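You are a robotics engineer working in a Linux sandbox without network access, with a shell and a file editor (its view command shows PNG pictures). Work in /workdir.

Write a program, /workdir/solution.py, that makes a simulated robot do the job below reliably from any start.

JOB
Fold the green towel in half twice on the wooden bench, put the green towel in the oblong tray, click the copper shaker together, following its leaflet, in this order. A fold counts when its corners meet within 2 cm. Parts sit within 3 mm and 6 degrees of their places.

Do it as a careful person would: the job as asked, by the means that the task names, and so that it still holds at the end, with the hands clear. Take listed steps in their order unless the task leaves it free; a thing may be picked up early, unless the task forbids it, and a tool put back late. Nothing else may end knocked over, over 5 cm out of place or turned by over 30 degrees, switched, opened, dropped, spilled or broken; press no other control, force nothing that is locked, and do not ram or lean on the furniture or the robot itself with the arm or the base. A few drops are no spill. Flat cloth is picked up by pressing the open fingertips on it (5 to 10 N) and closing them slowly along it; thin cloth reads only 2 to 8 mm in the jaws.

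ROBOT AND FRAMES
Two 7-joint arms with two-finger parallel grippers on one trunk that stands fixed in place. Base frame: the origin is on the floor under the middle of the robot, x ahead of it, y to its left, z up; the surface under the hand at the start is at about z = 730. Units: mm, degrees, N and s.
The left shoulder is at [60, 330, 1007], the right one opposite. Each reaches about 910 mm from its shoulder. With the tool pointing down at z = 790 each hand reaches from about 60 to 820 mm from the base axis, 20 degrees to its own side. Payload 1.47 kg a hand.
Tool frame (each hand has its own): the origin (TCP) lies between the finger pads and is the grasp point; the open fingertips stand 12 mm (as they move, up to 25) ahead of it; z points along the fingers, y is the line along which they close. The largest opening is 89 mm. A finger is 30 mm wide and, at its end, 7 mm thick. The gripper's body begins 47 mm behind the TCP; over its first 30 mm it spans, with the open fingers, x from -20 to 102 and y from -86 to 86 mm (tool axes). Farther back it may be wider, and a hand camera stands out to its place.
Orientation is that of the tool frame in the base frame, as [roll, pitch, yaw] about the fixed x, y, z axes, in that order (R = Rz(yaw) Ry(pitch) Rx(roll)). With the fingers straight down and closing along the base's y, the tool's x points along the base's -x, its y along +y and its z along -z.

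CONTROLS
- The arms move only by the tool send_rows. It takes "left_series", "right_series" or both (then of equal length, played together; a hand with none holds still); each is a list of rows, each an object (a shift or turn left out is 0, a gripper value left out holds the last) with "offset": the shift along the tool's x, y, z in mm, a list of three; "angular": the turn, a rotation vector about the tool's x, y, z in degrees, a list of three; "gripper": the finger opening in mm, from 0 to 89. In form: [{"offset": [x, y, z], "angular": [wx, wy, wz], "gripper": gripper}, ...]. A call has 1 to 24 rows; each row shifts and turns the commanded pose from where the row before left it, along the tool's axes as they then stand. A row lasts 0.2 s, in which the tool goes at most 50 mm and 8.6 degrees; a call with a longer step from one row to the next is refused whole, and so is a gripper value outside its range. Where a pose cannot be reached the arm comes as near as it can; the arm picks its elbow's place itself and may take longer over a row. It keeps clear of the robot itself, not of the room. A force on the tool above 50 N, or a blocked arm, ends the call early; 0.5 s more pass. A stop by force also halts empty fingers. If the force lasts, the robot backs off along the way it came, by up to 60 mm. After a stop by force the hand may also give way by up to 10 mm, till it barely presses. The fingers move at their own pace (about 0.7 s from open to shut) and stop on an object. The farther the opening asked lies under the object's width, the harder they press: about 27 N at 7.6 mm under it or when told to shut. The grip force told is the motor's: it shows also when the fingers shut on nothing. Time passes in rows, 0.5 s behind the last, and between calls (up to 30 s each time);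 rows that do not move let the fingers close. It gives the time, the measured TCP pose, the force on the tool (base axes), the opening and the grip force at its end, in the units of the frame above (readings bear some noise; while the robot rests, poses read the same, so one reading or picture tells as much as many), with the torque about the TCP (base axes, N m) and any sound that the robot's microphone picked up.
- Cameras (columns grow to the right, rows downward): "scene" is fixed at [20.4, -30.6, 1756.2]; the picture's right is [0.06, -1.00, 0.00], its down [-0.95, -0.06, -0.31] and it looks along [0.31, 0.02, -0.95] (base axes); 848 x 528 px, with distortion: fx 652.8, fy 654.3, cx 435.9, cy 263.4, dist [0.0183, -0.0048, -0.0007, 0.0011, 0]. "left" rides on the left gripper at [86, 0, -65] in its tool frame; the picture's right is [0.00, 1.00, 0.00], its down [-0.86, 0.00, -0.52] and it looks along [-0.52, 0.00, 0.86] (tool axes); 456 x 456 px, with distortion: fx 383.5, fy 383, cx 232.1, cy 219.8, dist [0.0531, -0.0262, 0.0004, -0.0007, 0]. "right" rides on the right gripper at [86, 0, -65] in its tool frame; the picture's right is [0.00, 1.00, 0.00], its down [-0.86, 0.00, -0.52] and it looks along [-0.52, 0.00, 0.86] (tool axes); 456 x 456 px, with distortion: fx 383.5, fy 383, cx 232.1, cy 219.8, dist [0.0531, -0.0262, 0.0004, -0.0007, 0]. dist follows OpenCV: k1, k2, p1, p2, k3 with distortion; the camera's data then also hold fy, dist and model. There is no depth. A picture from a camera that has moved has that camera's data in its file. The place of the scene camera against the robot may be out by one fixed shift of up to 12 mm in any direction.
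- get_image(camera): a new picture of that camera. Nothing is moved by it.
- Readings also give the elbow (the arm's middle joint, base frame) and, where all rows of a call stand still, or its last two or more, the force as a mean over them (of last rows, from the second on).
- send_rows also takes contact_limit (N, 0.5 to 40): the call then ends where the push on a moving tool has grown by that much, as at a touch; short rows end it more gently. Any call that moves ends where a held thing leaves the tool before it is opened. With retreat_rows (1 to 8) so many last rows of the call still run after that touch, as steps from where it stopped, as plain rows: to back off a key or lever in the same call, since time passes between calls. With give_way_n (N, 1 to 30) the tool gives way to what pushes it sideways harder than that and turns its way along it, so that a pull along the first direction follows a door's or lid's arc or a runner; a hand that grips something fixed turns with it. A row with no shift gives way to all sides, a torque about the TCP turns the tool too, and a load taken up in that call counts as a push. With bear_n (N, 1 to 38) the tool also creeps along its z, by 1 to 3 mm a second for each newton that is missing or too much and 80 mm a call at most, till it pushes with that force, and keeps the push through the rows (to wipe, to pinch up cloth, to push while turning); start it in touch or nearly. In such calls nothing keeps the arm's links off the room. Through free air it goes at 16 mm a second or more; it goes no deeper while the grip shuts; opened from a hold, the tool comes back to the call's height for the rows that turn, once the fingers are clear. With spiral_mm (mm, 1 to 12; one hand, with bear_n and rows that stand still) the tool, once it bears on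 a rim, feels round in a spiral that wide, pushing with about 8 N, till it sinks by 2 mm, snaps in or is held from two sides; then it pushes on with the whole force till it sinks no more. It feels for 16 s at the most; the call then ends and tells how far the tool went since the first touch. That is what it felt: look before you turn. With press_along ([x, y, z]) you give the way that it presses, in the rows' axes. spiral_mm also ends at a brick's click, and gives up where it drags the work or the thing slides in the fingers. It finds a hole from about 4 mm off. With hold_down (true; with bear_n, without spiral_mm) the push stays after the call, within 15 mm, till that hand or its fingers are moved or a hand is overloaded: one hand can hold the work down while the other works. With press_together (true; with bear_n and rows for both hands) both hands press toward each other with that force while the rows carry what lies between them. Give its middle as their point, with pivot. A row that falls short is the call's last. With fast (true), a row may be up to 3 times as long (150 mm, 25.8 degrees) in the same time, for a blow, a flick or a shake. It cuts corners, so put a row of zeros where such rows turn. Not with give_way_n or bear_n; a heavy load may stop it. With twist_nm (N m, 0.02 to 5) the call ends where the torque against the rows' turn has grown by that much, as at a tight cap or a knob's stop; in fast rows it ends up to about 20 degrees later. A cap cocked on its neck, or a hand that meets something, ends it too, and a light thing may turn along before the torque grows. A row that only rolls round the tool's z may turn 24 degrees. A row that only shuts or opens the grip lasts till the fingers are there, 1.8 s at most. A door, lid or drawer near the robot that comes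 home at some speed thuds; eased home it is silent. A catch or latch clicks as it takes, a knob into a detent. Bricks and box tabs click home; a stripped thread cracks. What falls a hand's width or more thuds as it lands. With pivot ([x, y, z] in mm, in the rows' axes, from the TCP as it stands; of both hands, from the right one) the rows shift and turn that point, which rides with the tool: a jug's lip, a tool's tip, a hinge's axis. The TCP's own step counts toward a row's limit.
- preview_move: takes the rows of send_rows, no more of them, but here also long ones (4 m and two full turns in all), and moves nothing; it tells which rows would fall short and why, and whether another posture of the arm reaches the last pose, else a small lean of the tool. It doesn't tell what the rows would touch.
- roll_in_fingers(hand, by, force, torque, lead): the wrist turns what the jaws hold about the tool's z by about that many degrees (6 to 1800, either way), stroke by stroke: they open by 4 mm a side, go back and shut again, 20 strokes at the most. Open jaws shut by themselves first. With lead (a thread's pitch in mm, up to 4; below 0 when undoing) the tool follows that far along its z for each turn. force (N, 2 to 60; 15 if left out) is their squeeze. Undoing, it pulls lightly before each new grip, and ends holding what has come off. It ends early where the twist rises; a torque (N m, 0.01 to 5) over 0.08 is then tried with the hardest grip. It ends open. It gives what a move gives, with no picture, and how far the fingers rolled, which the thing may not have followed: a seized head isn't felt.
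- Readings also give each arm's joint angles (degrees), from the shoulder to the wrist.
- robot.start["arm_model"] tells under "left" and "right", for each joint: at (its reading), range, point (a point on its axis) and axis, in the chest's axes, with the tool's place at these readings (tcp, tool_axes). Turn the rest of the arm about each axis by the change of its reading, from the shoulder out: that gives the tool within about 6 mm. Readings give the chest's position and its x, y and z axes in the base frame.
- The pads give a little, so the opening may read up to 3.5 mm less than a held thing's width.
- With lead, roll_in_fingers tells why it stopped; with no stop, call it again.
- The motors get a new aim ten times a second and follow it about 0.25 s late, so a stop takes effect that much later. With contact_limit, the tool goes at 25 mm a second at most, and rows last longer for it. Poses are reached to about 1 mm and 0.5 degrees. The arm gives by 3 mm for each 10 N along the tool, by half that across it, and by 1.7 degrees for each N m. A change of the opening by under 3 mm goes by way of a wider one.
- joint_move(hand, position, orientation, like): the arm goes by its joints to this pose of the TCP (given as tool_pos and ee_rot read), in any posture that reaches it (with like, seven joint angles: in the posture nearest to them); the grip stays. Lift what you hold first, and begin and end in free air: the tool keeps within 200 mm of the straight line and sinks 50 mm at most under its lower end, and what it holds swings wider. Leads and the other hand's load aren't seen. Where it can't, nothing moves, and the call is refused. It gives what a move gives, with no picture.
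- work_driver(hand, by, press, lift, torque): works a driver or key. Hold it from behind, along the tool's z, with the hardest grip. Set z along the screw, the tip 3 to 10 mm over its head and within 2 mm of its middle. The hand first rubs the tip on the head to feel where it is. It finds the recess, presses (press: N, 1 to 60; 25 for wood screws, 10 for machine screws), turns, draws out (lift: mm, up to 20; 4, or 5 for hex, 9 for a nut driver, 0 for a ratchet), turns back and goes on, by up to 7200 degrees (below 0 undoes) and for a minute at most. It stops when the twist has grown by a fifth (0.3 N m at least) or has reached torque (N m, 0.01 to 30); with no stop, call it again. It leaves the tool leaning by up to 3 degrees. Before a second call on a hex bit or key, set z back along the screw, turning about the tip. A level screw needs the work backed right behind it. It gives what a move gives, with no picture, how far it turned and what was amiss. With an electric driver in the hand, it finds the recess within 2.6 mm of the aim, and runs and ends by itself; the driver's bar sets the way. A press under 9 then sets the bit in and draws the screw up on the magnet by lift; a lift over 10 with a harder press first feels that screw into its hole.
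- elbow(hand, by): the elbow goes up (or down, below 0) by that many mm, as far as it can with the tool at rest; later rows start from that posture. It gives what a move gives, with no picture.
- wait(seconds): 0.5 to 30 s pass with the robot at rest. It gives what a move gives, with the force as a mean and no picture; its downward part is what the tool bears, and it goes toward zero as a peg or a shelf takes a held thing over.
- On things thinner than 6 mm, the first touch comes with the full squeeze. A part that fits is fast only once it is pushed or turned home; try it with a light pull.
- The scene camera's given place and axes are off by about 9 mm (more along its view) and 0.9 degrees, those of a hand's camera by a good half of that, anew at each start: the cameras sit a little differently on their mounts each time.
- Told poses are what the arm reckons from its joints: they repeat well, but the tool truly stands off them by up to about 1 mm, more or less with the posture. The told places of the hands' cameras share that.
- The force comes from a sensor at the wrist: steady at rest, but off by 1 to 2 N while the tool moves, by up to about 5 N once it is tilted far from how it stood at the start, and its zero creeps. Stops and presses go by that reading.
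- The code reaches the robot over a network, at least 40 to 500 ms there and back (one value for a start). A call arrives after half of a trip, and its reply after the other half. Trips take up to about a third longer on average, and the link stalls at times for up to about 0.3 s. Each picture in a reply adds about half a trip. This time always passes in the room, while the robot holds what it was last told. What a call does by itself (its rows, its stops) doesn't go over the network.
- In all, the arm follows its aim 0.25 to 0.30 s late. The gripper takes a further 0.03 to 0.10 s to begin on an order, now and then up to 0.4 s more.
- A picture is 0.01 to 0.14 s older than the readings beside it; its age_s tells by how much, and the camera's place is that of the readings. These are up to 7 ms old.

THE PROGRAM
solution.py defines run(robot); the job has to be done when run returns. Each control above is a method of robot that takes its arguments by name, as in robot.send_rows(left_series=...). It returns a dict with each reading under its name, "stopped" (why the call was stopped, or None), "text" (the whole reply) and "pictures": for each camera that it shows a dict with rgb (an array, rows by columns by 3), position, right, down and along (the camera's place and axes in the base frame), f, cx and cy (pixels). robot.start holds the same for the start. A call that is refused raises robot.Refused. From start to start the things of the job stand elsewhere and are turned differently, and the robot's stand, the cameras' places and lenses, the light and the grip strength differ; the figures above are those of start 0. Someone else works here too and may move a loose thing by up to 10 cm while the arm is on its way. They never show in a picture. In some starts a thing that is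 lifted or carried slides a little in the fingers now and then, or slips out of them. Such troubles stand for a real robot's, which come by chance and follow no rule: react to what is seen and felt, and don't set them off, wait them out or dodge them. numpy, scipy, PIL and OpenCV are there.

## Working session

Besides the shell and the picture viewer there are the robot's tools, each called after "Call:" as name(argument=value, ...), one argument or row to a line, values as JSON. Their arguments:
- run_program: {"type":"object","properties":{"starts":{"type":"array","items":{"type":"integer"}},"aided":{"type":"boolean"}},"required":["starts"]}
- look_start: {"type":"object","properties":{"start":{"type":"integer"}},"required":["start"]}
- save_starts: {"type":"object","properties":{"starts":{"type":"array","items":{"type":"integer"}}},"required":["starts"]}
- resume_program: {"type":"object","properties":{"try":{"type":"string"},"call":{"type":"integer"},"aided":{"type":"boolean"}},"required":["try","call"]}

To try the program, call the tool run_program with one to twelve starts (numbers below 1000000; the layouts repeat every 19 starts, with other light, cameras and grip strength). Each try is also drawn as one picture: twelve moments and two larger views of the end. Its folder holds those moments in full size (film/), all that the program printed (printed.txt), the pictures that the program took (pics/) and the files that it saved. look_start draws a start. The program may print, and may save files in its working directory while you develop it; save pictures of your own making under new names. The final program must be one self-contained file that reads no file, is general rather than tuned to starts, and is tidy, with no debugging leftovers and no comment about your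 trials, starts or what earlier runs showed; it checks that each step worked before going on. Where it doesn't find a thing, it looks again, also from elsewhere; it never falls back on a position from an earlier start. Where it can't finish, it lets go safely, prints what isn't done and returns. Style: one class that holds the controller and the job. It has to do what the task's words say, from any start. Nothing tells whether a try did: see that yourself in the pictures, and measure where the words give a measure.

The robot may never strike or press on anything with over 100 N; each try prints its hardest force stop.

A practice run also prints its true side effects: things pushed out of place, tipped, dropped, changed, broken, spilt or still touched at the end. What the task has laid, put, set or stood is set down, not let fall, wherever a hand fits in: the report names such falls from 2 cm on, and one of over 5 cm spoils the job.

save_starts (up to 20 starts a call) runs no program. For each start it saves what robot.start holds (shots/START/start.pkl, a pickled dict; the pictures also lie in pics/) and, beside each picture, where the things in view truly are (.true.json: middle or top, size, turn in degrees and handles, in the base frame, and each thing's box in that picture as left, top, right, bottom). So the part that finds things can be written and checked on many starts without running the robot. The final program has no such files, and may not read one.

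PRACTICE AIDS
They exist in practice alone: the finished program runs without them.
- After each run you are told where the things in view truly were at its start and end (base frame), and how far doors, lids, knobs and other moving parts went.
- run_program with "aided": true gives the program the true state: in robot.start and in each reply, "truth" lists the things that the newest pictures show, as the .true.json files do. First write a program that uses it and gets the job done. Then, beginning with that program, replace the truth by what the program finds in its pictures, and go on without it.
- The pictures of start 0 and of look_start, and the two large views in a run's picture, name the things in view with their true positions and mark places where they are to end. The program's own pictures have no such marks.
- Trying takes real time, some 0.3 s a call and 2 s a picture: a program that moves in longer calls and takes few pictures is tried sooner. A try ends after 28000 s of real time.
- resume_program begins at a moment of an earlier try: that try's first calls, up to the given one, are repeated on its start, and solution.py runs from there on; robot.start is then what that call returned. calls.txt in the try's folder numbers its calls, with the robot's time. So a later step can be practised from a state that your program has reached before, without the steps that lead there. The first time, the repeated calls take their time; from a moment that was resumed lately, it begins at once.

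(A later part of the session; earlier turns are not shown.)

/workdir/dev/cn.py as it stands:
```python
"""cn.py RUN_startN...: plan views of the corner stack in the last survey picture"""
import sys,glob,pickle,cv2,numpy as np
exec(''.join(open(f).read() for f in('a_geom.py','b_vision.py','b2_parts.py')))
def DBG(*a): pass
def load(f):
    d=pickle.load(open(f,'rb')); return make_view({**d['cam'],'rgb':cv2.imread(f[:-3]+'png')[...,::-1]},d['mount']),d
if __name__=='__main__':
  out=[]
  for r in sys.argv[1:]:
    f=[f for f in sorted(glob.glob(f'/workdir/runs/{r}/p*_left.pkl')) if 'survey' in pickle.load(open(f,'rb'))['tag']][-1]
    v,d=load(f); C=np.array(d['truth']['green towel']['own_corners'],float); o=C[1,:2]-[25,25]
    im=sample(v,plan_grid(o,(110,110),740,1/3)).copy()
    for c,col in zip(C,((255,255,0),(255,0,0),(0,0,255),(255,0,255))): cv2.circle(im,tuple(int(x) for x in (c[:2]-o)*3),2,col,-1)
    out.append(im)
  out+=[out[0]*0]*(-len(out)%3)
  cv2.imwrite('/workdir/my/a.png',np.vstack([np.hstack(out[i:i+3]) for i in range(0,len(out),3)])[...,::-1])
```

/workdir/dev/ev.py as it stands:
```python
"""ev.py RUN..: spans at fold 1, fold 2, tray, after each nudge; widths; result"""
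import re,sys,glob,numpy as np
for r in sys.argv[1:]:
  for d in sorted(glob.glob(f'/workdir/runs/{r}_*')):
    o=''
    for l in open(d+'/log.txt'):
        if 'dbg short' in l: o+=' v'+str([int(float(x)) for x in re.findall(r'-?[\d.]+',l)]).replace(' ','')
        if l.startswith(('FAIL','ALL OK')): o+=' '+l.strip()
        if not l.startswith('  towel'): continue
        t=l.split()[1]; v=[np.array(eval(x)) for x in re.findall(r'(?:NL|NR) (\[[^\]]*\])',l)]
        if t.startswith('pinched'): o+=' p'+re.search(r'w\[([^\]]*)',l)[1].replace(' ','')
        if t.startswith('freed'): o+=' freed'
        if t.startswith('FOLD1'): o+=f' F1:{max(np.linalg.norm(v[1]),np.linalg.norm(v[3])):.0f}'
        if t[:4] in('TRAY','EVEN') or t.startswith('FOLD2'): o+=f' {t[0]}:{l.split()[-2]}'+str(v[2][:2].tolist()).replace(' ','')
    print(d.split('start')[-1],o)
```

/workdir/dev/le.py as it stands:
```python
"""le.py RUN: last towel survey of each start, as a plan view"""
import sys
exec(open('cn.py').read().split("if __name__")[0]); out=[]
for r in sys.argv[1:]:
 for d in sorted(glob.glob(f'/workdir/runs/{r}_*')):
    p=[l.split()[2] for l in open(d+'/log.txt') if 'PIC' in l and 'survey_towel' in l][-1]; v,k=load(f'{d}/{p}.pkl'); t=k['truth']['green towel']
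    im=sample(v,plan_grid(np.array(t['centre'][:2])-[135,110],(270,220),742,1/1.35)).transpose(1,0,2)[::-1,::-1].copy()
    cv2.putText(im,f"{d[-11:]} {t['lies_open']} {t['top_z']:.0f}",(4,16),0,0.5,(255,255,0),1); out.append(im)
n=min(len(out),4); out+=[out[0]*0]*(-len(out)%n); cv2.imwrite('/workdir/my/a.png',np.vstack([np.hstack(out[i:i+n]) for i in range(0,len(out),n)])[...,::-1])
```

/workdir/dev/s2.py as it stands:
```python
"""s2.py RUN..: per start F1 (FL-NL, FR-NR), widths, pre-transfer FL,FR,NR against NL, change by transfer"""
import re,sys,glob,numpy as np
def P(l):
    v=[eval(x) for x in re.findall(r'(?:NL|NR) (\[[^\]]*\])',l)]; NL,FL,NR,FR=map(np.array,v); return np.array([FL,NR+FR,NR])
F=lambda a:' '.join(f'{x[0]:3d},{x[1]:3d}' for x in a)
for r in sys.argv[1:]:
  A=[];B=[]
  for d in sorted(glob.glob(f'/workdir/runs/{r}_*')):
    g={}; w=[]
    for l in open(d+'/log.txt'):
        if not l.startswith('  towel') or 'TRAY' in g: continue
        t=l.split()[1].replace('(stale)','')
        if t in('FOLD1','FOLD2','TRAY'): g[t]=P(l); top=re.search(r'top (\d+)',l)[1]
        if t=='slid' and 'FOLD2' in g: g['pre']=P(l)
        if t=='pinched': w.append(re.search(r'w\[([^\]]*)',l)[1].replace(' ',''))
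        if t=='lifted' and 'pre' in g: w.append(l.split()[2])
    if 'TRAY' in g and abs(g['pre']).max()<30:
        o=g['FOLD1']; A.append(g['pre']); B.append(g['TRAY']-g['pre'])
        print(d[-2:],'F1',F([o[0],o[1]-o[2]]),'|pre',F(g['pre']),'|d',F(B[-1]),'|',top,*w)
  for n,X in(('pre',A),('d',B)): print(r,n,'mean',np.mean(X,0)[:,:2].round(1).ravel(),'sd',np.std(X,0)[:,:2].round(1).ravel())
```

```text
truly, at the start (base frame, mm): green towel middle [421.0, 38.0, 731.0], its own corners [[579.0, 252.0, 731.0], [279.0, 256.0, 731.0], [270.0, -167.0, 731.0], [569.0, -170.0, 732.0]], 100% lying open; wooden bench top [499.0, -251.0, 730.0], turned 90.0 degrees; tray top [390.0, 373.0, 734.0], turned -92.0 degrees; shaker boot middle [387.0, -353.0, 739.0], turned 180.0 degrees; shaker tin middle [287.0, -370.0, 774.0], turned 55.0 degrees; strainer middle [227.0, -257.0, 737.0], turned 58.0 degrees; shaker dome middle [480.0, -324.0, 751.0], turned -130.0 degrees; shaker cap middle [328.0, -254.0, 739.0], turned 73.0 degrees; blue box inner wall middle [378.0, -451.0, 731.0], turned to 0.0 degrees (shut 90.0, open 0.0); blue box wall top middle [378.0, -478.0, 731.0], turned to -0.0 degrees (shut 90.0, open 0.0); blue box front wall middle [378.0, -505.0, 731.0], turned to -0.0 degrees (shut 90.0, open 0.0); blue box left front ear middle [494.0, -504.0, 731.0], turned to -0.0 degrees (shut 90.0, open 0.0); brandy middle [562.0, -430.0, 739.0], turned -90.0 degrees; curacao middle [562.0, -535.0, 739.0], turned -90.0 degrees; blue box middle [378.0, -616.0, 731.0], turned -180.0 degrees; blue box left side middle [494.0, -616.0, 731.0], turned to 0.0 degrees (shut 90.0, open 0.0)
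truly, at the end (base frame, mm): green towel middle [388.0, 383.0, 740.0], its own corners [[276.0, 330.0, 737.0], [283.0, 330.0, 735.0], [284.0, 327.0, 740.0], [277.0, 329.0, 738.0]], 24% lying open; wooden bench top [499.0, -251.0, 730.0], turned 90.0 degrees; tray top [390.0, 373.0, 734.0], turned -92.0 degrees; shaker boot middle [387.0, -353.0, 739.0], turned 180.0 degrees; shaker tin middle [287.0, -370.0, 774.0], turned 55.0 degrees; strainer middle [227.0, -257.0, 737.0], turned 58.0 degrees; shaker dome middle [480.0, -324.0, 751.0], turned -130.0 degrees; shaker cap middle [328.0, -254.0, 739.0], turned 73.0 degrees; ring handle middle [355.0, 580.0, 760.0], turned 90.0 degrees; blue box right front ear middle [263.0, -504.0, 731.0], turned to -0.0 degrees (shut 90.0, open 0.0); blue box wall top middle [378.0, -478.0, 731.0], turned to -0.0 degrees (shut 90.0, open 0.0); blue box inner wall middle [378.0, -451.0, 731.0], turned to 0.0 degrees (shut 90.0, open 0.0); blue box front wall middle [378.0, -505.0, 731.0], turned to -0.0 degrees (shut 90.0, open 0.0); oblong tray middle [390.0, 373.0, 740.0], turned -92.0 degrees; green shot cup middle [440.0, 580.0, 758.0], turned 90.0 degrees; blue box right side middle [263.0, -616.0, 731.0], turned to 0.0 degrees (shut 90.0, open 0.0)
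truly, parts that move: blue box inner wall turns from 90 (shut) to 0 (open) degrees: 0 at the start, 0 to 0 on the way, 0 at the end; blue box wall top turns from 90 (shut) to 0 (open) degrees: -0 at the start, -0 to -0 on the way, -0 at the end; blue box front wall turns from 90 (shut) to 0 (open) degrees: -0 at the start, -0 to -0 on the way, -0 at the end; blue box left front ear turns from 90 (shut) to 0 (open) degrees: -0 at the start, -0 to -0 on the way, -0 at the end; blue box left side turns from 90 (shut) to 0 (open) degrees: 0 at the start, 0 to 0 on the way, 0 at the end; blue box right front ear turns from 90 (shut) to 0 (open) degrees: -0 at the start, -0 to -0 on the way, -0 at the end; blue box right side turns from 90 (shut) to 0 (open) degrees: 0 at the start, 0 to 0 on the way, 0 at the end

start 102: the program ran to its end; ended at 257 s after 117 calls; force stops 0; side effects: none; picture: runs/103_start102/film.png
truly, at the start (base frame, mm): green towel middle [520.0, 128.0, 731.0], its own corners [[692.0, 332.0, 731.0], [393.0, 355.0, 731.0], [356.0, -66.0, 731.0], [654.0, -89.0, 732.0]], 100% lying open; wooden bench top [599.0, -151.0, 730.0], turned 90.0 degrees; tray top [474.0, 460.0, 734.0], turned -91.0 degrees; shaker boot middle [495.0, -143.0, 739.0], turned -98.0 degrees; shaker tin middle [571.0, -295.0, 774.0], turned -179.0 degrees; strainer middle [394.0, -156.0, 737.0], turned -144.0 degrees; shaker dome middle [632.0, -202.0, 751.0], turned 68.0 degrees; shaker cap middle [486.0, -279.0, 739.0], turned -117.0 degrees; blue box inner wall middle [478.0, -351.0, 731.0], turned to 0.0 degrees (shut 90.0, open 0.0); blue box wall top middle [478.0, -378.0, 731.0], turned to -0.0 degrees (shut 90.0, open 0.0);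 blue box front wall middle [478.0, -405.0, 731.0], turned to -0.0 degrees (shut 90.0, open 0.0); brandy middle [662.0, -329.0, 739.0], turned -90.0 degrees; blue box left front ear middle [594.0, -404.0, 731.0], turned to -0.0 degrees (shut 90.0, open 0.0); blue box right front ear middle [363.0, -404.0, 731.0], turned to -0.0 degrees (shut 90.0, open 0.0); curacao middle [662.0, -434.0, 739.0], turned -90.0 degrees; blue box middle [478.0, -516.0, 731.0], turned -180.0 degrees
truly, at the end (base frame, mm): green towel middle [474.0, 459.0, 741.0], its own corners [[366.0, 401.0, 737.0], [372.0, 403.0, 735.0], [373.0, 399.0, 743.0], [365.0, 400.0, 739.0]], 24% lying open; wooden bench top [599.0, -151.0, 730.0], turned 90.0 degrees; tray top [474.0, 460.0, 734.0], turned -91.0 degrees; shaker boot middle [495.0, -143.0, 739.0], turned -98.0 degrees; shaker tin middle [571.0, -295.0, 774.0], turned -179.0 degrees; strainer middle [394.0, -156.0, 737.0], turned -144.0 degrees; shaker dome middle [632.0, -202.0, 751.0], turned 68.0 degrees; shaker cap middle [486.0, -279.0, 739.0], turned -117.0 degrees; blue box right side middle [363.0, -516.0, 731.0], turned to 0.0 degrees (shut 90.0, open 0.0); blue box right front ear middle [363.0, -404.0, 731.0], turned to -0.0 degrees (shut 90.0, open 0.0); blue box right back ear middle [363.0, -626.0, 731.0], turned to 0.0 degrees (shut 90.0, open 0.0); oblong tray middle [474.0, 460.0, 740.0], turned -91.0 degrees; blue box middle [478.0, -516.0, 731.0], turned -180.0 degrees; blue box front wall middle [478.0, -405.0, 731.0], turned to -0.0 degrees (shut 90.0, open 0.0); blue box wall top middle [478.0, -378.0, 731.0], turned to -0.0 degrees (shut 90.0, open 0.0); blue box inner wall middle [478.0, -351.0, 731.0], turned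 to 0.0 degrees (shut 90.0, open 0.0)
truly, parts that move: blue box inner wall turns from 90 (shut) to 0 (open) degrees: 0 at the start, 0 to 0 on the way, 0 at the end; blue box wall top turns from 90 (shut) to 0 (open) degrees: -0 at the start, -0 to -0 on the way, -0 at the end; blue box front wall turns from 90 (shut) to 0 (open) degrees: -0 at the start, -0 to -0 on the way, -0 at the end; blue box left front ear turns from 90 (shut) to 0 (open) degrees: -0 at the start, -0 to -0 on the way, -0 at the end; blue box right front ear turns from 90 (shut) to 0 (open) degrees: -0 at the start, -0 to -0 on the way, -0 at the end; blue box right side turns from 90 (shut) to 0 (open) degrees: 0 at the start, 0 to 0 on the way, 0 at the end; blue box right back ear turns from 90 (shut) to 0 (open) degrees: 0 at the start, 0 to 0 on the way, 0 at the end; blue box back wall turns from 90 (shut) to 0 (open) degrees: -0 at the start, -0 to -0 on the way, -0 at the end

start 103: the program ran to its end; ended at 265 s after 120 calls; force stops 0; side effects: none; picture: runs/103_start103/film.png
truly, at the start (base frame, mm): green towel middle [605.0, -71.0, 731.0], its own corners [[763.0, 144.0, 731.0], [462.0, 147.0, 731.0], [454.0, -276.0, 731.0], [754.0, -279.0, 732.0]], 100% lying open; wooden bench top [699.0, -351.0, 730.0], turned 90.0 degrees; tray top [581.0, 280.0, 734.0], turned -90.0 degrees; shaker boot middle [582.0, -407.0, 739.0], turned -4.0 degrees; shaker tin middle [494.0, -433.0, 774.0], turned 82.0 degrees; strainer middle [498.0, -350.0, 737.0], turned -172.0 degrees; shaker dome middle [674.0, -408.0, 751.0], turned 83.0 degrees; shaker cap middle [574.0, -480.0, 739.0], turned -71.0 degrees; blue box right front ear middle [463.0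, -604.0, 731.0], turned to -0.0 degrees (shut 90.0, open 0.0); blue box inner wall middle [578.0, -551.0, 731.0], turned to 0.0 degrees (shut 90.0, open 0.0); blue box wall top middle [578.0, -578.0, 731.0], turned to -0.0 degrees (shut 90.0, open 0.0); blue box front wall middle [578.0, -605.0, 731.0], turned to -0.0 degrees (shut 90.0, open 0.0); blue box right side middle [463.0, -716.0, 731.0], turned to 0.0 degrees (shut 90.0, open 0.0)
truly, at the end (base frame, mm): green towel middle [584.0, 279.0, 740.0], its own corners [[480.0, 212.0, 737.0], [487.0, 213.0, 735.0], [487.0, 211.0, 743.0], [480.0, 210.0, 738.0]], 25% lying open; wooden bench top [699.0, -351.0, 730.0], turned 90.0 degrees; tray top [581.0, 280.0, 734.0], turned -90.0 degrees; shaker boot middle [582.0, -407.0, 739.0], turned -4.0 degrees; shaker tin middle [494.0, -433.0, 774.0], turned 82.0 degrees; strainer middle [498.0, -350.0, 737.0], turned -172.0 degrees; shaker dome middle [674.0, -408.0, 751.0], turned 83.0 degrees; shaker cap middle [574.0, -480.0, 739.0], turned -71.0 degrees; blue box right front ear middle [463.0, -604.0, 731.0], turned to -0.0 degrees (shut 90.0, open 0.0); ring handle middle [555.0, 480.0, 760.0], turned 90.0 degrees; cover ring middle [555.0, 555.0, 736.0], turned 90.0 degrees; blue box inner wall middle [578.0, -551.0, 731.0], turned to 0.0 degrees (shut 90.0, open 0.0); blue box right side middle [463.0, -716.0, 731.0], turned to 0.0 degrees (shut 90.0, open 0.0); blue box wall top middle [578.0, -578.0, 731.0], turned to -0.0 degrees (shut 90.0, open 0.0); blue box front wall middle [578.0, -605.0, 731.0], turned to -0.0 degrees (shut 90.0, open 0.0); green shot cup middle [640.0, 480.0, 758.0], turned 90.0 degrees
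truly, parts that move: blue box right front ear turns from 90 (shut) to 0 (open) degrees: -0 at the start, -0 to -0 on the way, -0 at the end; blue box inner wall turns from 90 (shut) to 0 (open) degrees: 0 at the start, 0 to 0 on the way, 0 at the end; blue box wall top turns from 90 (shut) to 0 (open) degrees: -0 at the start, -0 to -0 on the way, -0 at the end; blue box front wall turns from 90 (shut) to 0 (open) degrees: -0 at the start, -0 to -0 on the way, -0 at the end; blue box right side turns from 90 (shut) to 0 (open) degrees: 0 at the start, 0 to 0 on the way, 0 at the end; blue box left front ear turns from 90 (shut) to 0 (open) degrees: -0 at the start, -0 to -0 on the way, -0 at the end

start 104: the program ran to its end; ended at 302 s after 157 calls; force stops 0; side effects: none; picture: runs/103_start104/film.png
truly, at the start (base frame, mm): green towel middle [534.0, 84.0, 731.0], its own corners [[697.0, 295.0, 731.0], [397.0, 305.0, 731.0], [378.0, -117.0, 731.0], [678.0, -127.0, 732.0]], 100% lying open; wooden bench top [649.0, -201.0, 730.0], turned 90.0 degrees; shaker boot middle [574.0, -214.0, 739.0], turned 88.0 degrees; shaker tin middle [545.0, -310.0, 774.0], turned -145.0 degrees; strainer middle [430.0, -239.0, 737.0], turned 93.0 degrees; shaker dome middle [692.0, -240.0, 751.0], turned 143.0 degrees; shaker cap middle [414.0, -318.0, 739.0], turned 138.0 degrees; blue box inner wall middle [528.0, -401.0, 731.0], turned to 0.0 degrees (shut 90.0, open 0.0); blue box wall top middle [528.0, -428.0, 731.0], turned to -0.0 degrees (shut 90.0, open 0.0); blue box front wall middle [528.0, -455.0, 731.0], turned to -0.0 degrees (shut 90.0, open 0.0); brandy middle [712.0, -379.0, 739.0], turned -90.0 degrees; blue box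 left front ear middle [644.0, -454.0, 731.0], turned to -0.0 degrees (shut 90.0, open 0.0); blue box right front ear middle [413.0, -454.0, 731.0], turned to -0.0 degrees (shut 90.0, open 0.0); curacao middle [712.0, -484.0, 739.0], turned -90.0 degrees; blue box middle [528.0, -566.0, 731.0], turned -180.0 degrees; blue box left side middle [644.0, -566.0, 731.0], turned to 0.0 degrees (shut 90.0, open 0.0)
truly, at the end (base frame, mm): green towel middle [560.0, 406.0, 740.0], its own corners [[456.0, 345.0, 737.0], [464.0, 326.0, 735.0], [470.0, 331.0, 741.0], [456.0, 337.0, 740.0]], 26% lying open; wooden bench top [649.0, -201.0, 730.0], turned 90.0 degrees; tray top [559.0, 409.0, 734.0], turned -90.0 degrees; shaker boot middle [574.0, -214.0, 739.0], turned 88.0 degrees; shaker tin middle [545.0, -310.0, 774.0], turned -145.0 degrees; strainer middle [430.0, -239.0, 737.0], turned 93.0 degrees; shaker dome middle [692.0, -240.0, 751.0], turned 143.0 degrees; shaker cap middle [414.0, -318.0, 739.0], turned 138.0 degrees; blue box right front ear middle [413.0, -454.0, 731.0], turned to -0.0 degrees (shut 90.0, open 0.0); blue box right side middle [413.0, -566.0, 731.0], turned to 0.0 degrees (shut 90.0, open 0.0); blue box front wall middle [528.0, -455.0, 731.0], turned to -0.0 degrees (shut 90.0, open 0.0); blue box wall top middle [528.0, -428.0, 731.0], turned to -0.0 degrees (shut 90.0, open 0.0); ring handle middle [505.0, 630.0, 760.0], turned 90.0 degrees; blue box right back ear middle [413.0, -676.0, 731.0], turned to 0.0 degrees (shut 90.0, open 0.0); blue box inner wall middle [528.0, -401.0, 731.0], turned to 0.0 degrees (shut 90.0, open 0.0); blue box middle [528.0, -566.0, 731.0], turned -180.0 degrees
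truly, parts that move: blue box inner wall turns from 90 (shut) to 0 (open) degrees: 0 at the start, 0 to 0 on the way, 0 at the end; blue box wall top turns from 90 (shut) to 0 (open) degrees: -0 at the start, -0 to -0 on the way, -0 at the end; blue box front wall turns from 90 (shut) to 0 (open) degrees: -0 at the start, -0 to -0 on the way, -0 at the end; blue box left front ear turns from 90 (shut) to 0 (open) degrees: -0 at the start, -0 to -0 on the way, -0 at the end; blue box right front ear turns from 90 (shut) to 0 (open) degrees: -0 at the start, -0 to -0 on the way, -0 at the end; blue box left side turns from 90 (shut) to 0 (open) degrees: 0 at the start, 0 to 0 on the way, 0 at the end; blue box right side turns from 90 (shut) to 0 (open) degrees: 0 at the start, 0 to 0 on the way, 0 at the end; blue box back wall turns from 90 (shut) to 0 (open) degrees: -0 at the start, -0 to -0 on the way, -0 at the end

start 105: the program ran to its end; ended at 350 s after 166 calls; force stops 0; side effects: none; picture: runs/103_start105/film.png
truly, at the start (base frame, mm): green towel middle [451.0, 96.0, 731.0], its own corners [[603.0, 313.0, 731.0], [307.0, 310.0, 734.0], [302.0, -111.0, 731.0], [602.0, -110.0, 732.0]], 100% lying open; wooden bench top [549.0, -201.0, 730.0], turned 90.0 degrees; shaker boot middle [479.0, -192.0, 739.0], turned -111.0 degrees; shaker tin middle [436.0, -315.0, 774.0], turned -77.0 degrees; strainer middle [346.0, -190.0, 737.0], turned 67.0 degrees; shaker dome middle [568.0, -259.0, 751.0], turned -180.0 degrees; shaker cap middle [281.0, -282.0, 739.0], turned -101.0 degrees; blue box inner wall middle [428.0, -401.0, 731.0], turned to 0.0 degrees (shut 90.0, open 0.0); shaker leaflet middle [752.0, -120.0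, 863.0], turned -90.0 degrees; blue box wall top middle [428.0, -428.0, 731.0], turned to -0.0 degrees (shut 90.0, open 0.0); blue box front wall middle [428.0, -455.0, 731.0], turned to -0.0 degrees (shut 90.0, open 0.0); blue box right front ear middle [313.0, -454.0, 731.0], turned to -0.0 degrees (shut 90.0, open 0.0); brandy middle [612.0, -380.0, 739.0], turned -90.0 degrees; blue box left front ear middle [544.0, -454.0, 731.0], turned to -0.0 degrees (shut 90.0, open 0.0); oblong tray middle [432.0, 408.0, 740.0], turned -91.0 degrees; curacao middle [612.0, -485.0, 739.0], turned -90.0 degrees
truly, at the end (base frame, mm): green towel middle [432.0, 437.0, 741.0], its own corners [[332.0, 379.0, 736.0], [332.0, 372.0, 735.0], [331.0, 373.0, 744.0], [322.0, 378.0, 736.0]], 25% lying open; wooden bench top [549.0, -201.0, 730.0], turned 90.0 degrees; tray top [433.0, 431.0, 734.0], turned -92.0 degrees; shaker boot middle [479.0, -192.0, 739.0], turned -111.0 degrees; shaker tin middle [436.0, -315.0, 774.0], turned -77.0 degrees; strainer middle [346.0, -190.0, 737.0], turned 67.0 degrees; shaker dome middle [568.0, -259.0, 751.0], turned -180.0 degrees; shaker cap middle [281.0, -282.0, 739.0], turned -101.0 degrees; blue box right front ear middle [313.0, -454.0, 731.0], turned to -0.0 degrees (shut 90.0, open 0.0); blue box right side middle [313.0, -566.0, 731.0], turned to 0.0 degrees (shut 90.0, open 0.0); blue box front wall middle [428.0, -455.0, 731.0], turned to -0.0 degrees (shut 90.0, open 0.0); oblong tray middle [433.0, 431.0, 740.0], turned -92.0 degrees; blue box wall top middle [428.0, -428.0, 731.0], turned to -0.0 degrees (shut 90.0, open 0.0); blue box inner wall middle [428.0, -401.0, 731.0], turned to 0.0 degrees (shut 90.0, open 0.0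); ring handle middle [405.0, 630.0, 760.0], turned 90.0 degrees; blue box middle [428.0, -566.0, 731.0], turned -180.0 degrees
truly, parts that move: blue box inner wall turns from 90 (shut) to 0 (open) degrees: 0 at the start, 0 to 0 on the way, 0 at the end; blue box wall top turns from 90 (shut) to 0 (open) degrees: -0 at the start, -0 to -0 on the way, -0 at the end; blue box front wall turns from 90 (shut) to 0 (open) degrees: -0 at the start, -0 to -0 on the way, -0 at the end; blue box right front ear turns from 90 (shut) to 0 (open) degrees: -0 at the start, -0 to -0 on the way, -0 at the end; blue box left front ear turns from 90 (shut) to 0 (open) degrees: -0 at the start, -0 to -0 on the way, -0 at the end; blue box right side turns from 90 (shut) to 0 (open) degrees: 0 at the start, 0 to 0 on the way, 0 at the end; blue box right back ear turns from 90 (shut) to 0 (open) degrees: 0 at the start, 0 to 0 on the way, 0 at the end; blue box back wall turns from 90 (shut) to 0 (open) degrees: -0 at the start, -0 to -0 on the way, -0 at the end

start 106: the program ran to its end; ended at 204 s after 107 calls; force stops 0; side effects: none; picture: runs/103_start106/film.png
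truly, at the start (base frame, mm): green towel middle [455.0, 79.0, 731.0], its own corners [[613.0, 294.0, 731.0], [312.0, 297.0, 731.0], [304.0, -126.0, 731.0], [604.0, -129.0, 732.0]], 100% lying open; wooden bench top [549.0, -201.0, 730.0], turned 90.0 degrees; tray top [468.0, 415.0, 734.0], turned -89.0 degrees; shaker boot middle [399.0, -235.0, 739.0], turned 20.0 degrees; shaker tin middle [576.0, -190.0, 774.0], turned -179.0 degrees; strainer middle [301.0, -185.0, 737.0], turned -153.0 degrees; shaker dome middle [519.0, -306.0, 751.0], turned 52.0 degrees; shaker cap middle [339.0, -308.0, 739.0], turned 168.0 degrees; shaker leaflet middle [750.0, -113.0, 863.0], turned -90.0 degrees; blue box inner wall middle [428.0, -401.0, 731.0], turned to 0.0 degrees (shut 90.0, open 0.0); blue box wall top middle [428.0, -428.0, 731.0], turned to -0.0 degrees (shut 90.0, open 0.0); blue box front wall middle [428.0, -455.0, 731.0], turned to -0.0 degrees (shut 90.0, open 0.0); brandy middle [612.0, -380.0, 739.0], turned -90.0 degrees; blue box right front ear middle [313.0, -454.0, 731.0], turned to -0.0 degrees (shut 90.0, open 0.0); oblong tray middle [468.0, 415.0, 740.0], turned -89.0 degrees; blue box left front ear middle [544.0, -454.0, 731.0], turned to -0.0 degrees (shut 90.0, open 0.0)
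truly, at the end (base frame, mm): green towel middle [469.0, 420.0, 742.0], its own corners [[370.0, 351.0, 737.0], [373.0, 354.0, 735.0], [373.0, 351.0, 742.0], [366.0, 351.0, 738.0]], 24% lying open; wooden bench top [549.0, -201.0, 730.0], turned 90.0 degrees; tray top [468.0, 416.0, 734.0], turned -89.0 degrees; shaker boot middle [399.0, -235.0, 739.0], turned 20.0 degrees; shaker tin middle [576.0, -190.0, 774.0], turned -179.0 degrees; strainer middle [301.0, -185.0, 737.0], turned -153.0 degrees; shaker dome middle [519.0, -306.0, 751.0], turned 52.0 degrees; shaker cap middle [339.0, -308.0, 739.0], turned 168.0 degrees; blue box right front ear middle [313.0, -454.0, 731.0], turned to -0.0 degrees (shut 90.0, open 0.0); blue box right side middle [313.0, -566.0, 731.0], turned to 0.0 degrees (shut 90.0, open 0.0); blue box front wall middle [428.0, -455.0, 731.0], turned to -0.0 degrees (shut 90.0, open 0.0); blue box wall top middle [428.0, -428.0, 731.0], turned to -0.0 degrees (shut 90.0, open 0.0); blue box inner wall middle [428.0, -401.0, 731.0], turned to 0.0 degrees (shut 90.0, open 0.0); ring handle middle [405.0, 630.0, 760.0], turned 90.0 degrees; blue box middle [428.0, -566.0, 731.0], turned -180.0 degrees; oblong tray middle [468.0, 416.0, 740.0], turned -89.0 degrees
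truly, parts that move: blue box inner wall turns from 90 (shut) to 0 (open) degrees: 0 at the start, 0 to 0 on the way, 0 at the end; blue box wall top turns from 90 (shut) to 0 (open) degrees: -0 at the start, -0 to -0 on the way, -0 at the end; blue box front wall turns from 90 (shut) to 0 (open) degrees: -0 at the start, -0 to -0 on the way, -0 at the end; blue box right front ear turns from 90 (shut) to 0 (open) degrees: -0 at the start, -0 to -0 on the way, -0 at the end; blue box left front ear turns from 90 (shut) to 0 (open) degrees: -0 at the start, -0 to -0 on the way, -0 at the end; blue box right side turns from 90 (shut) to 0 (open) degrees: 0 at the start, 0 to 0 on the way, 0 at the end; blue box right back ear turns from 90 (shut) to 0 (open) degrees: 0 at the start, 0 to 0 on the way, 0 at the end; blue box back wall turns from 90 (shut) to 0 (open) degrees: -0 at the start, -0 to -0 on the way, -0 at the end

start 107: the program ran to its end; ended at 353 s after 164 calls; force stops 0; side effects: none; picture: runs/103_start107/film.png
truly, at the start (base frame, mm): green towel middle [628.0, -33.0, 731.0], its own corners [[782.0, 183.0, 731.0], [483.0, 182.0, 731.0], [481.0, -240.0, 731.0], [780.0, -237.0, 737.0]], 100% lying open; wooden bench top [699.0, -301.0, 730.0], turned 90.0 degrees; tray top [627.0, 312.0, 734.0], turned -92.0 degrees; shaker boot middle [593.0, -330.0, 739.0], turned -48.0 degrees; shaker tin middle [471.0, -272.0, 774.0], turned -22.0 degrees; strainer middle [492.0, -374.0, 737.0], turned 16.0 degrees; shaker dome middle [708.0, -354.0, 751.0], turned 151.0 degrees; shaker cap middle [629.0, -421.0, 739.0], turned -102.0 degrees; blue box right front ear middle [463.0, -554.0, 731.0], turned to -0.0 degrees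 (shut 90.0, open 0.0); blue box inner wall middle [578.0, -501.0, 731.0], turned to 0.0 degrees (shut 90.0, open 0.0); blue box wall top middle [578.0, -528.0, 731.0], turned to -0.0 degrees (shut 90.0, open 0.0); blue box front wall middle [578.0, -555.0, 731.0], turned to -0.0 degrees (shut 90.0, open 0.0); blue box right side middle [463.0, -666.0, 731.0], turned to 0.0 degrees (shut 90.0, open 0.0)
truly, at the end (base frame, mm): green towel middle [628.0, -6.0, 738.0], its own corners [[529.0, -80.0, 734.0], [532.0, -76.0, 731.0], [540.0, -84.0, 738.0], [532.0, -84.0, 735.0]], 24% lying open; wooden bench top [699.0, -301.0, 730.0], turned 90.0 degrees; tray top [627.0, 312.0, 734.0], turned -92.0 degrees; shaker boot middle [593.0, -330.0, 739.0], turned -48.0 degrees; shaker tin middle [471.0, -272.0, 774.0], turned -22.0 degrees; strainer middle [492.0, -374.0, 737.0], turned 16.0 degrees; shaker dome middle [708.0, -354.0, 751.0], turned 151.0 degrees; shaker cap middle [629.0, -421.0, 739.0], turned -102.0 degrees; blue box right front ear middle [463.0, -554.0, 731.0], turned to -0.0 degrees (shut 90.0, open 0.0); ring handle middle [555.0, 530.0, 760.0], turned 90.0 degrees; blue box right side middle [463.0, -666.0, 731.0], turned to 0.0 degrees (shut 90.0, open 0.0); blue box inner wall middle [578.0, -501.0, 731.0], turned to 0.0 degrees (shut 90.0, open 0.0); blue box wall top middle [578.0, -528.0, 731.0], turned to -0.0 degrees (shut 90.0, open 0.0); blue box front wall middle [578.0, -555.0, 731.0], turned to -0.0 degrees (shut 90.0, open 0.0)
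truly, parts that move: blue box right front ear turns from 90 (shut) to 0 (open) degrees: -0 at the start, -0 to -0 on the way, -0 at the end; blue box inner wall turns from 90 (shut) to 0 (open) degrees: 0 at the start, 0 to 0 on the way, 0 at the end; blue box wall top turns from 90 (shut) to 0 (open) degrees: -0 at the start, -0 to -0 on the way, -0 at the end; blue box front wall turns from 90 (shut) to 0 (open) degrees: -0 at the start, -0 to -0 on the way, -0 at the end; blue box right side turns from 90 (shut) to 0 (open) degrees: 0 at the start, 0 to 0 on the way, 0 at the end; blue box left front ear turns from 90 (shut) to 0 (open) degrees: -0 at the start, -0 to -0 on the way, -0 at the end

start 108: the program ran to its end; ended at 276 s after 118 calls; force stops 0; side effects: none; picture: runs/103_start108/film.png
truly, at the start (base frame, mm): green towel middle [610.0, -12.0, 731.0], its own corners [[770.0, 201.0, 731.0], [470.0, 207.0, 731.0], [457.0, -215.0, 731.0], [757.0, -221.0, 732.0]], 100% lying open; wooden bench top [699.0, -301.0, 730.0], turned 90.0 degrees; tray top [557.0, 325.0, 734.0], turned -92.0 degrees; shaker boot middle [616.0, -306.0, 739.0], turned -133.0 degrees; shaker tin middle [642.0, -427.0, 774.0], turned -113.0 degrees; strainer middle [518.0, -366.0, 737.0], turned -82.0 degrees; shaker dome middle [738.0, -314.0, 751.0], turned 172.0 degrees; shaker cap middle [448.0, -403.0, 739.0], turned 95.0 degrees
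truly, at the end (base frame, mm): green towel middle [559.0, 326.0, 741.0], its own corners [[464.0, 248.0, 736.0], [467.0, 248.0, 735.0], [461.0, 263.0, 743.0], [457.0, 257.0, 739.0]], 25% lying open; wooden bench top [699.0, -301.0, 730.0], turned 90.0 degrees; tray top [557.0, 325.0, 734.0], turned -92.0 degrees; shaker boot middle [616.0, -306.0, 739.0], turned -133.0 degrees; shaker tin middle [642.0, -427.0, 774.0], turned -113.0 degrees; strainer middle [518.0, -366.0, 737.0], turned -82.0 degrees; shaker dome middle [738.0, -314.0, 751.0], turned 172.0 degrees; shaker cap middle [448.0, -403.0, 739.0], turned 95.0 degrees; blue box right front ear middle [463.0, -554.0, 731.0], turned to -0.0 degrees (shut 90.0, open 0.0); ring handle middle [555.0, 530.0, 760.0], turned 90.0 degrees; blue box right side middle [463.0, -666.0, 731.0], turned to 0.0 degrees (shut 90.0, open 0.0); blue box inner wall middle [578.0, -501.0, 731.0], turned to 0.0 degrees (shut 90.0, open 0.0); blue box wall top middle [578.0, -528.0, 731.0], turned to -0.0 degrees (shut 90.0, open 0.0); cover ring middle [555.0, 605.0, 736.0], turned 90.0 degrees; blue box front wall middle [578.0, -555.0, 731.0], turned to -0.0 degrees (shut 90.0, open 0.0); oblong tray middle [557.0, 325.0, 740.0], turned -92.0 degrees
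truly, parts that move: blue box right front ear turns from 90 (shut) to 0 (open) degrees: -0 at the start, -0 to -0 on the way, -0 at the end; blue box right side turns from 90 (shut) to 0 (open) degrees: 0 at the start, 0 to 0 on the way, 0 at the end; blue box inner wall turns from 90 (shut) to 0 (open) degrees: 0 at the start, 0 to 0 on the way, 0 at the end; blue box wall top turns from 90 (shut) to 0 (open) degrees: -0 at the start, -0 to -0 on the way, -0 at the end; blue box front wall turns from 90 (shut) to 0 (open) degrees: -0 at the start, -0 to -0 on the way, -0 at the end; blue box left front ear turns from 90 (shut) to 0 (open) degrees: -0 at the start, -0 to -0 on the way, -0 at the end

start 109: the program ran to its end; ended at 234 s after 117 calls; force stops 0; side effects: none; picture: runs/103_start109/film.png
truly, at the start (base frame, mm): green towel middle [457.0, 92.0, 731.0], its own corners [[616.0, 305.0, 731.0], [316.0, 311.0, 731.0], [305.0, -112.0, 731.0], [604.0, -117.0, 732.0]], 100% lying open; wooden bench top [549.0, -201.0, 730.0], turned 90.0 degrees; tray top [491.0, 415.0, 734.0], turned -89.0 degrees; shaker boot middle [418.0, -222.0, 739.0], turned -20.0 degrees; shaker tin middle [519.0, -294.0, 774.0], turned 166.0 degrees; strainer middle [425.0, -321.0, 737.0], turned 69.0 degrees; shaker dome middle [523.0, -195.0, 751.0], turned -98.0 degrees; shaker cap middle [303.0, -345.0, 739.0], turned -48.0 degrees; blue box inner wall middle [428.0, -401.0, 731.0], turned to 0.0 degrees (shut 90.0, open 0.0); blue box wall top middle [428.0, -428.0, 731.0], turned to -0.0 degrees (shut 90.0, open 0.0); blue box front wall middle [428.0, -455.0, 731.0], turned to -0.0 degrees (shut 90.0, open 0.0); brandy middle [612.0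, -380.0, 739.0], turned -90.0 degrees; blue box left front ear middle [544.0, -454.0, 731.0], turned to -0.0 degrees (shut 90.0, open 0.0); blue box right front ear middle [313.0, -454.0, 731.0], turned to -0.0 degrees (shut 90.0, open 0.0); shaker leaflet middle [721.0, -86.0, 863.0], turned -90.0 degrees; curacao middle [612.0, -485.0, 739.0], turned -90.0 degrees
truly, at the end (base frame, mm): green towel middle [495.0, 418.0, 740.0], its own corners [[397.0, 346.0, 737.0], [399.0, 347.0, 735.0], [403.0, 344.0, 744.0], [397.0, 342.0, 739.0]], 25% lying open; wooden bench top [549.0, -201.0, 730.0], turned 90.0 degrees; tray top [491.0, 415.0, 734.0], turned -89.0 degrees; shaker boot middle [418.0, -222.0, 739.0], turned -20.0 degrees; shaker tin middle [519.0, -294.0, 774.0], turned 166.0 degrees; strainer middle [425.0, -321.0, 737.0], turned 69.0 degrees; shaker dome middle [523.0, -195.0, 751.0], turned -98.0 degrees; shaker cap middle [303.0, -345.0, 739.0], turned -48.0 degrees; blue box right front ear middle [313.0, -454.0, 731.0], turned to -0.0 degrees (shut 90.0, open 0.0); blue box right side middle [313.0, -566.0, 731.0], turned to 0.0 degrees (shut 90.0, open 0.0); blue box front wall middle [428.0, -455.0, 731.0], turned to -0.0 degrees (shut 90.0, open 0.0); blue box wall top middle [428.0, -428.0, 731.0], turned to -0.0 degrees (shut 90.0, open 0.0); blue box inner wall middle [428.0, -401.0, 731.0], turned to 0.0 degrees (shut 90.0, open 0.0); ring handle middle [405.0, 630.0, 760.0], turned 90.0 degrees; blue box middle [428.0, -566.0, 731.0], turned -180.0 degrees; oblong tray middle [491.0, 415.0, 740.0], turned -89.0 degrees
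truly, parts that move: blue box inner wall turns from 90 (shut) to 0 (open) degrees: 0 at the start, 0 to 0 on the way, 0 at the end; blue box wall top turns from 90 (shut) to 0 (open) degrees: -0 at the start, -0 to -0 on the way, -0 at the end; blue box front wall turns from 90 (shut) to 0 (open) degrees: -0 at the start, -0 to -0 on the way, -0 at the end; blue box left front ear turns from 90 (shut) to 0 (open) degrees: -0 at the start, -0 to -0 on the way, -0 at the end; blue box right front ear turns from 90 (shut) to 0 (open) degrees: -0 at the start, -0 to -0 on the way, -0 at the end; blue box right side turns from 90 (shut) to 0 (open) degrees: 0 at the start, 0 to 0 on the way, 0 at the end; blue box right back ear turns from 90 (shut) to 0 (open) degrees: 0 at the start, 0 to 0 on the way, 0 at the end; blue box left side turns from 90 (shut) to 0 (open) degrees: 0 at the start, 0 to 0 on the way, 0 at the end
```

```bash
cd /workdir/dev; python3 ev.py 103; python3 s2.py 103; python3 f2d.py 103 | cut -d'|' -f3 | tr '\n' ';'; grep -h "dbg lower" ../runs/103_*/log.txt | awk '{printf $3" "}'; python3 le.py 103; python3 -c "
import cv2;a=cv2.imread('/workdir/my/a.png');cv2.imwrite('/workdir/my/a.png',cv2.resize(a,None,fx=.7,fy=.7,interpolation=cv2.INTER_AREA))"
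```

```text
100  p3.2,3.2 F1:13 p6.5 F:19[-17,-6] p10.9 T:9[3,-1] E:8[1,-3] v[-9,-3] ALL OK
101  p2.9,2.9 F1:13 p7.5 F:12[-3,-6] p9.6 T:9[0,-3] E:9[1,-3] v[-9,-2] ALL OK
102  p2.8,2.4 F1:11 p7.2 F:9[-1,-2] p10.0 T:9[4,-2] E:9[1,-4] v[-8,-5] ALL OK
103  p3.1,4.7 F1:11 p6.2 F:10[-2,-5] p10.9 T:10[4,1] E:9[0,-2] v[-9,-3] ALL OK
104  p4.4,2.8 F1:10 p11.2 p11.2 p10.8 p3.2 F:14[-5,-11] p6.8 T:25[5,19] E:26[3,19] v[-13,-22] E:21[6,5] v[-17,-5] ALL OK
105  freed p2.7,2.7 F1:14 p10.3 p6.8 F:13[-8,1] p6.5 T:16[3,2] E:13[-1,1] v[-13,-3] ALL OK
106  p3.6,3.3 F1:9 p8.9 F:10[-6,-2] p11.6 T:8[2,-3] E:8[0,-3] v[-8,-3] ALL OK
107  p2.4,2.4 F1:12 p7.2 F:10[1,-3] p9.1 T:9[4,-3] p10.9 T:16[7,-13] p13.1 T:13[7,-8] p6.4 T:13[8,-8] FAIL the towel does not lie inside the tray
108  p2.9,2.9 F1:8 p6.4 F:8[0,-2] p11.5 T:18[-3,16] E:18[-6,15] v[-6,-16] ALL OK
109  p2.9,3.2 F1:12 p3.6 F:18[-14,-7] p11.6 T:9[4,-2] E:10[4,-3] v[-7,-4] ALL OK
98  p3.6,2.9 F1:12 p6.5 F:12[-3,-5] p12.0 T:10[3,-2] E:9[1,-2] v[-8,-5] ALL OK
99  p3.2,2.9 F1:15 p6.5 F:15[-11,-3] p7.2 T:9[1,0] E:12[-3,-4] v[-8,-3] ALL OK
00 F1 -11, -4  -2,  4 |pre   2,-11  -1,-18   6,-17 |d  -3, 11  -4, 16  -3, 16 | 779 3.2,3.2 6.5 10.9 w10.9
01 F1  -8,  0  -8,  7 |pre  -1,-10  -1,-10   7, -4 |d  -7, 10  -6,  9  -7,  1 | 774 2.9,2.9 7.5 9.6 w5.6
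02 F1  -6,  2  -4,  8 |pre  -2, -6  -3, -5   3, -1 |d  -2,  5  -1,  3   1, -1 | 776 2.8,2.4 7.2 10.0 w9.2
03 F1  -6,  0  -4,  7 |pre   0, -6  -2, -6   5, -3 |d  -3,  7  -2,  6  -1,  4 | 773 3.1,4.7 6.2 10.9 w10.9
04 F1  -2,  2  -3,  8 |pre  -1, -3  -3, -5  12, -5 |d  -7, 25  -7, 27  -7, 24 | 785 4.4,2.8 11.2 11.2 10.8 3.2 6.8 w4.8
05 F1  -4,  0   2,  5 |pre  -2, -5 -13, -6  -1, -8 |d   2, 12   3, 13   4, 10 | 786 2.7,2.7 10.3 6.8 6.5 w4.2
06 F1  -8, -2  -2,  6 |pre   2, -9  -3, -8   3, -7 |d  -3,  7  -2,  5  -1,  4 | 779 3.6,3.3 8.9 11.6 w10.9
07 F1  -4,  2  -5,  9 |pre  -2, -4  -2, -5   3,  0 |d   0, -1   1, -1   1, -3 | 771 2.4,2.4 7.2 9.1 w6.7
08 F1  -4,  0  -1,  7 |pre   0, -4  -4, -2   3, -1 |d  -1,  4  -4, 11  -6, 17 | 773 2.9,2.9 6.4 11.5 w11.5
09 F1 -10, -3   0,  3 |pre   2,-10   1,-16   7,-13 |d  -4,  9  -3, 12  -3, 11 | 772 2.9,3.2 3.6 11.6 w11.2
98 F1  -7,  1  -6,  8 |pre  -2, -7  -3, -8   5, -4 |d  -3,  4  -2,  4  -2,  2 | 777 3.6,2.9 6.5 12.0 w12.0
99 F1 -13, -1  -4,  4 |pre   0,-13  -6,-13   2,-12 |d  -2, 12  -1, 13  -1, 12 | 782 3.2,2.9 6.5 7.2 w6.8
103 pre mean [-0.3 -7.3 -3.3 -8.5  4.6 -6.2] sd [1.5 3.1 3.3 4.7 3.1 5.1]
103 d mean [-2.8  8.8 -2.3  9.8 -2.1  8.1] sd [2.5 6.1 2.7 7.  3.2 7.9]
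 near -1 back -12 far mismatch 14 -7; near -3 back -1 far mismatch 9 6; near 0 back 0 far mismatch 12 7; near -2 back -1 far mismatch 9 1; near -5 back -3 far mismatch 7 -3; near 6 back -4 far mismatch 14 -1; near 1 back -2 far mismatch 11 4; near -2 back -0 far mismatch 7 3; near 2 back 1 far mismatch 10 3; near -3 back -10 far mismatch 13 0; near -2 back -2 far mismatch 12 0; near 1 back -6 far mismatch 15 -2;0.0 0.0 0.0 0.0 0.0 0.05 0.45 1.0 1.0 1.0 1.0 0.1 0.24 0.12 0.0 
```

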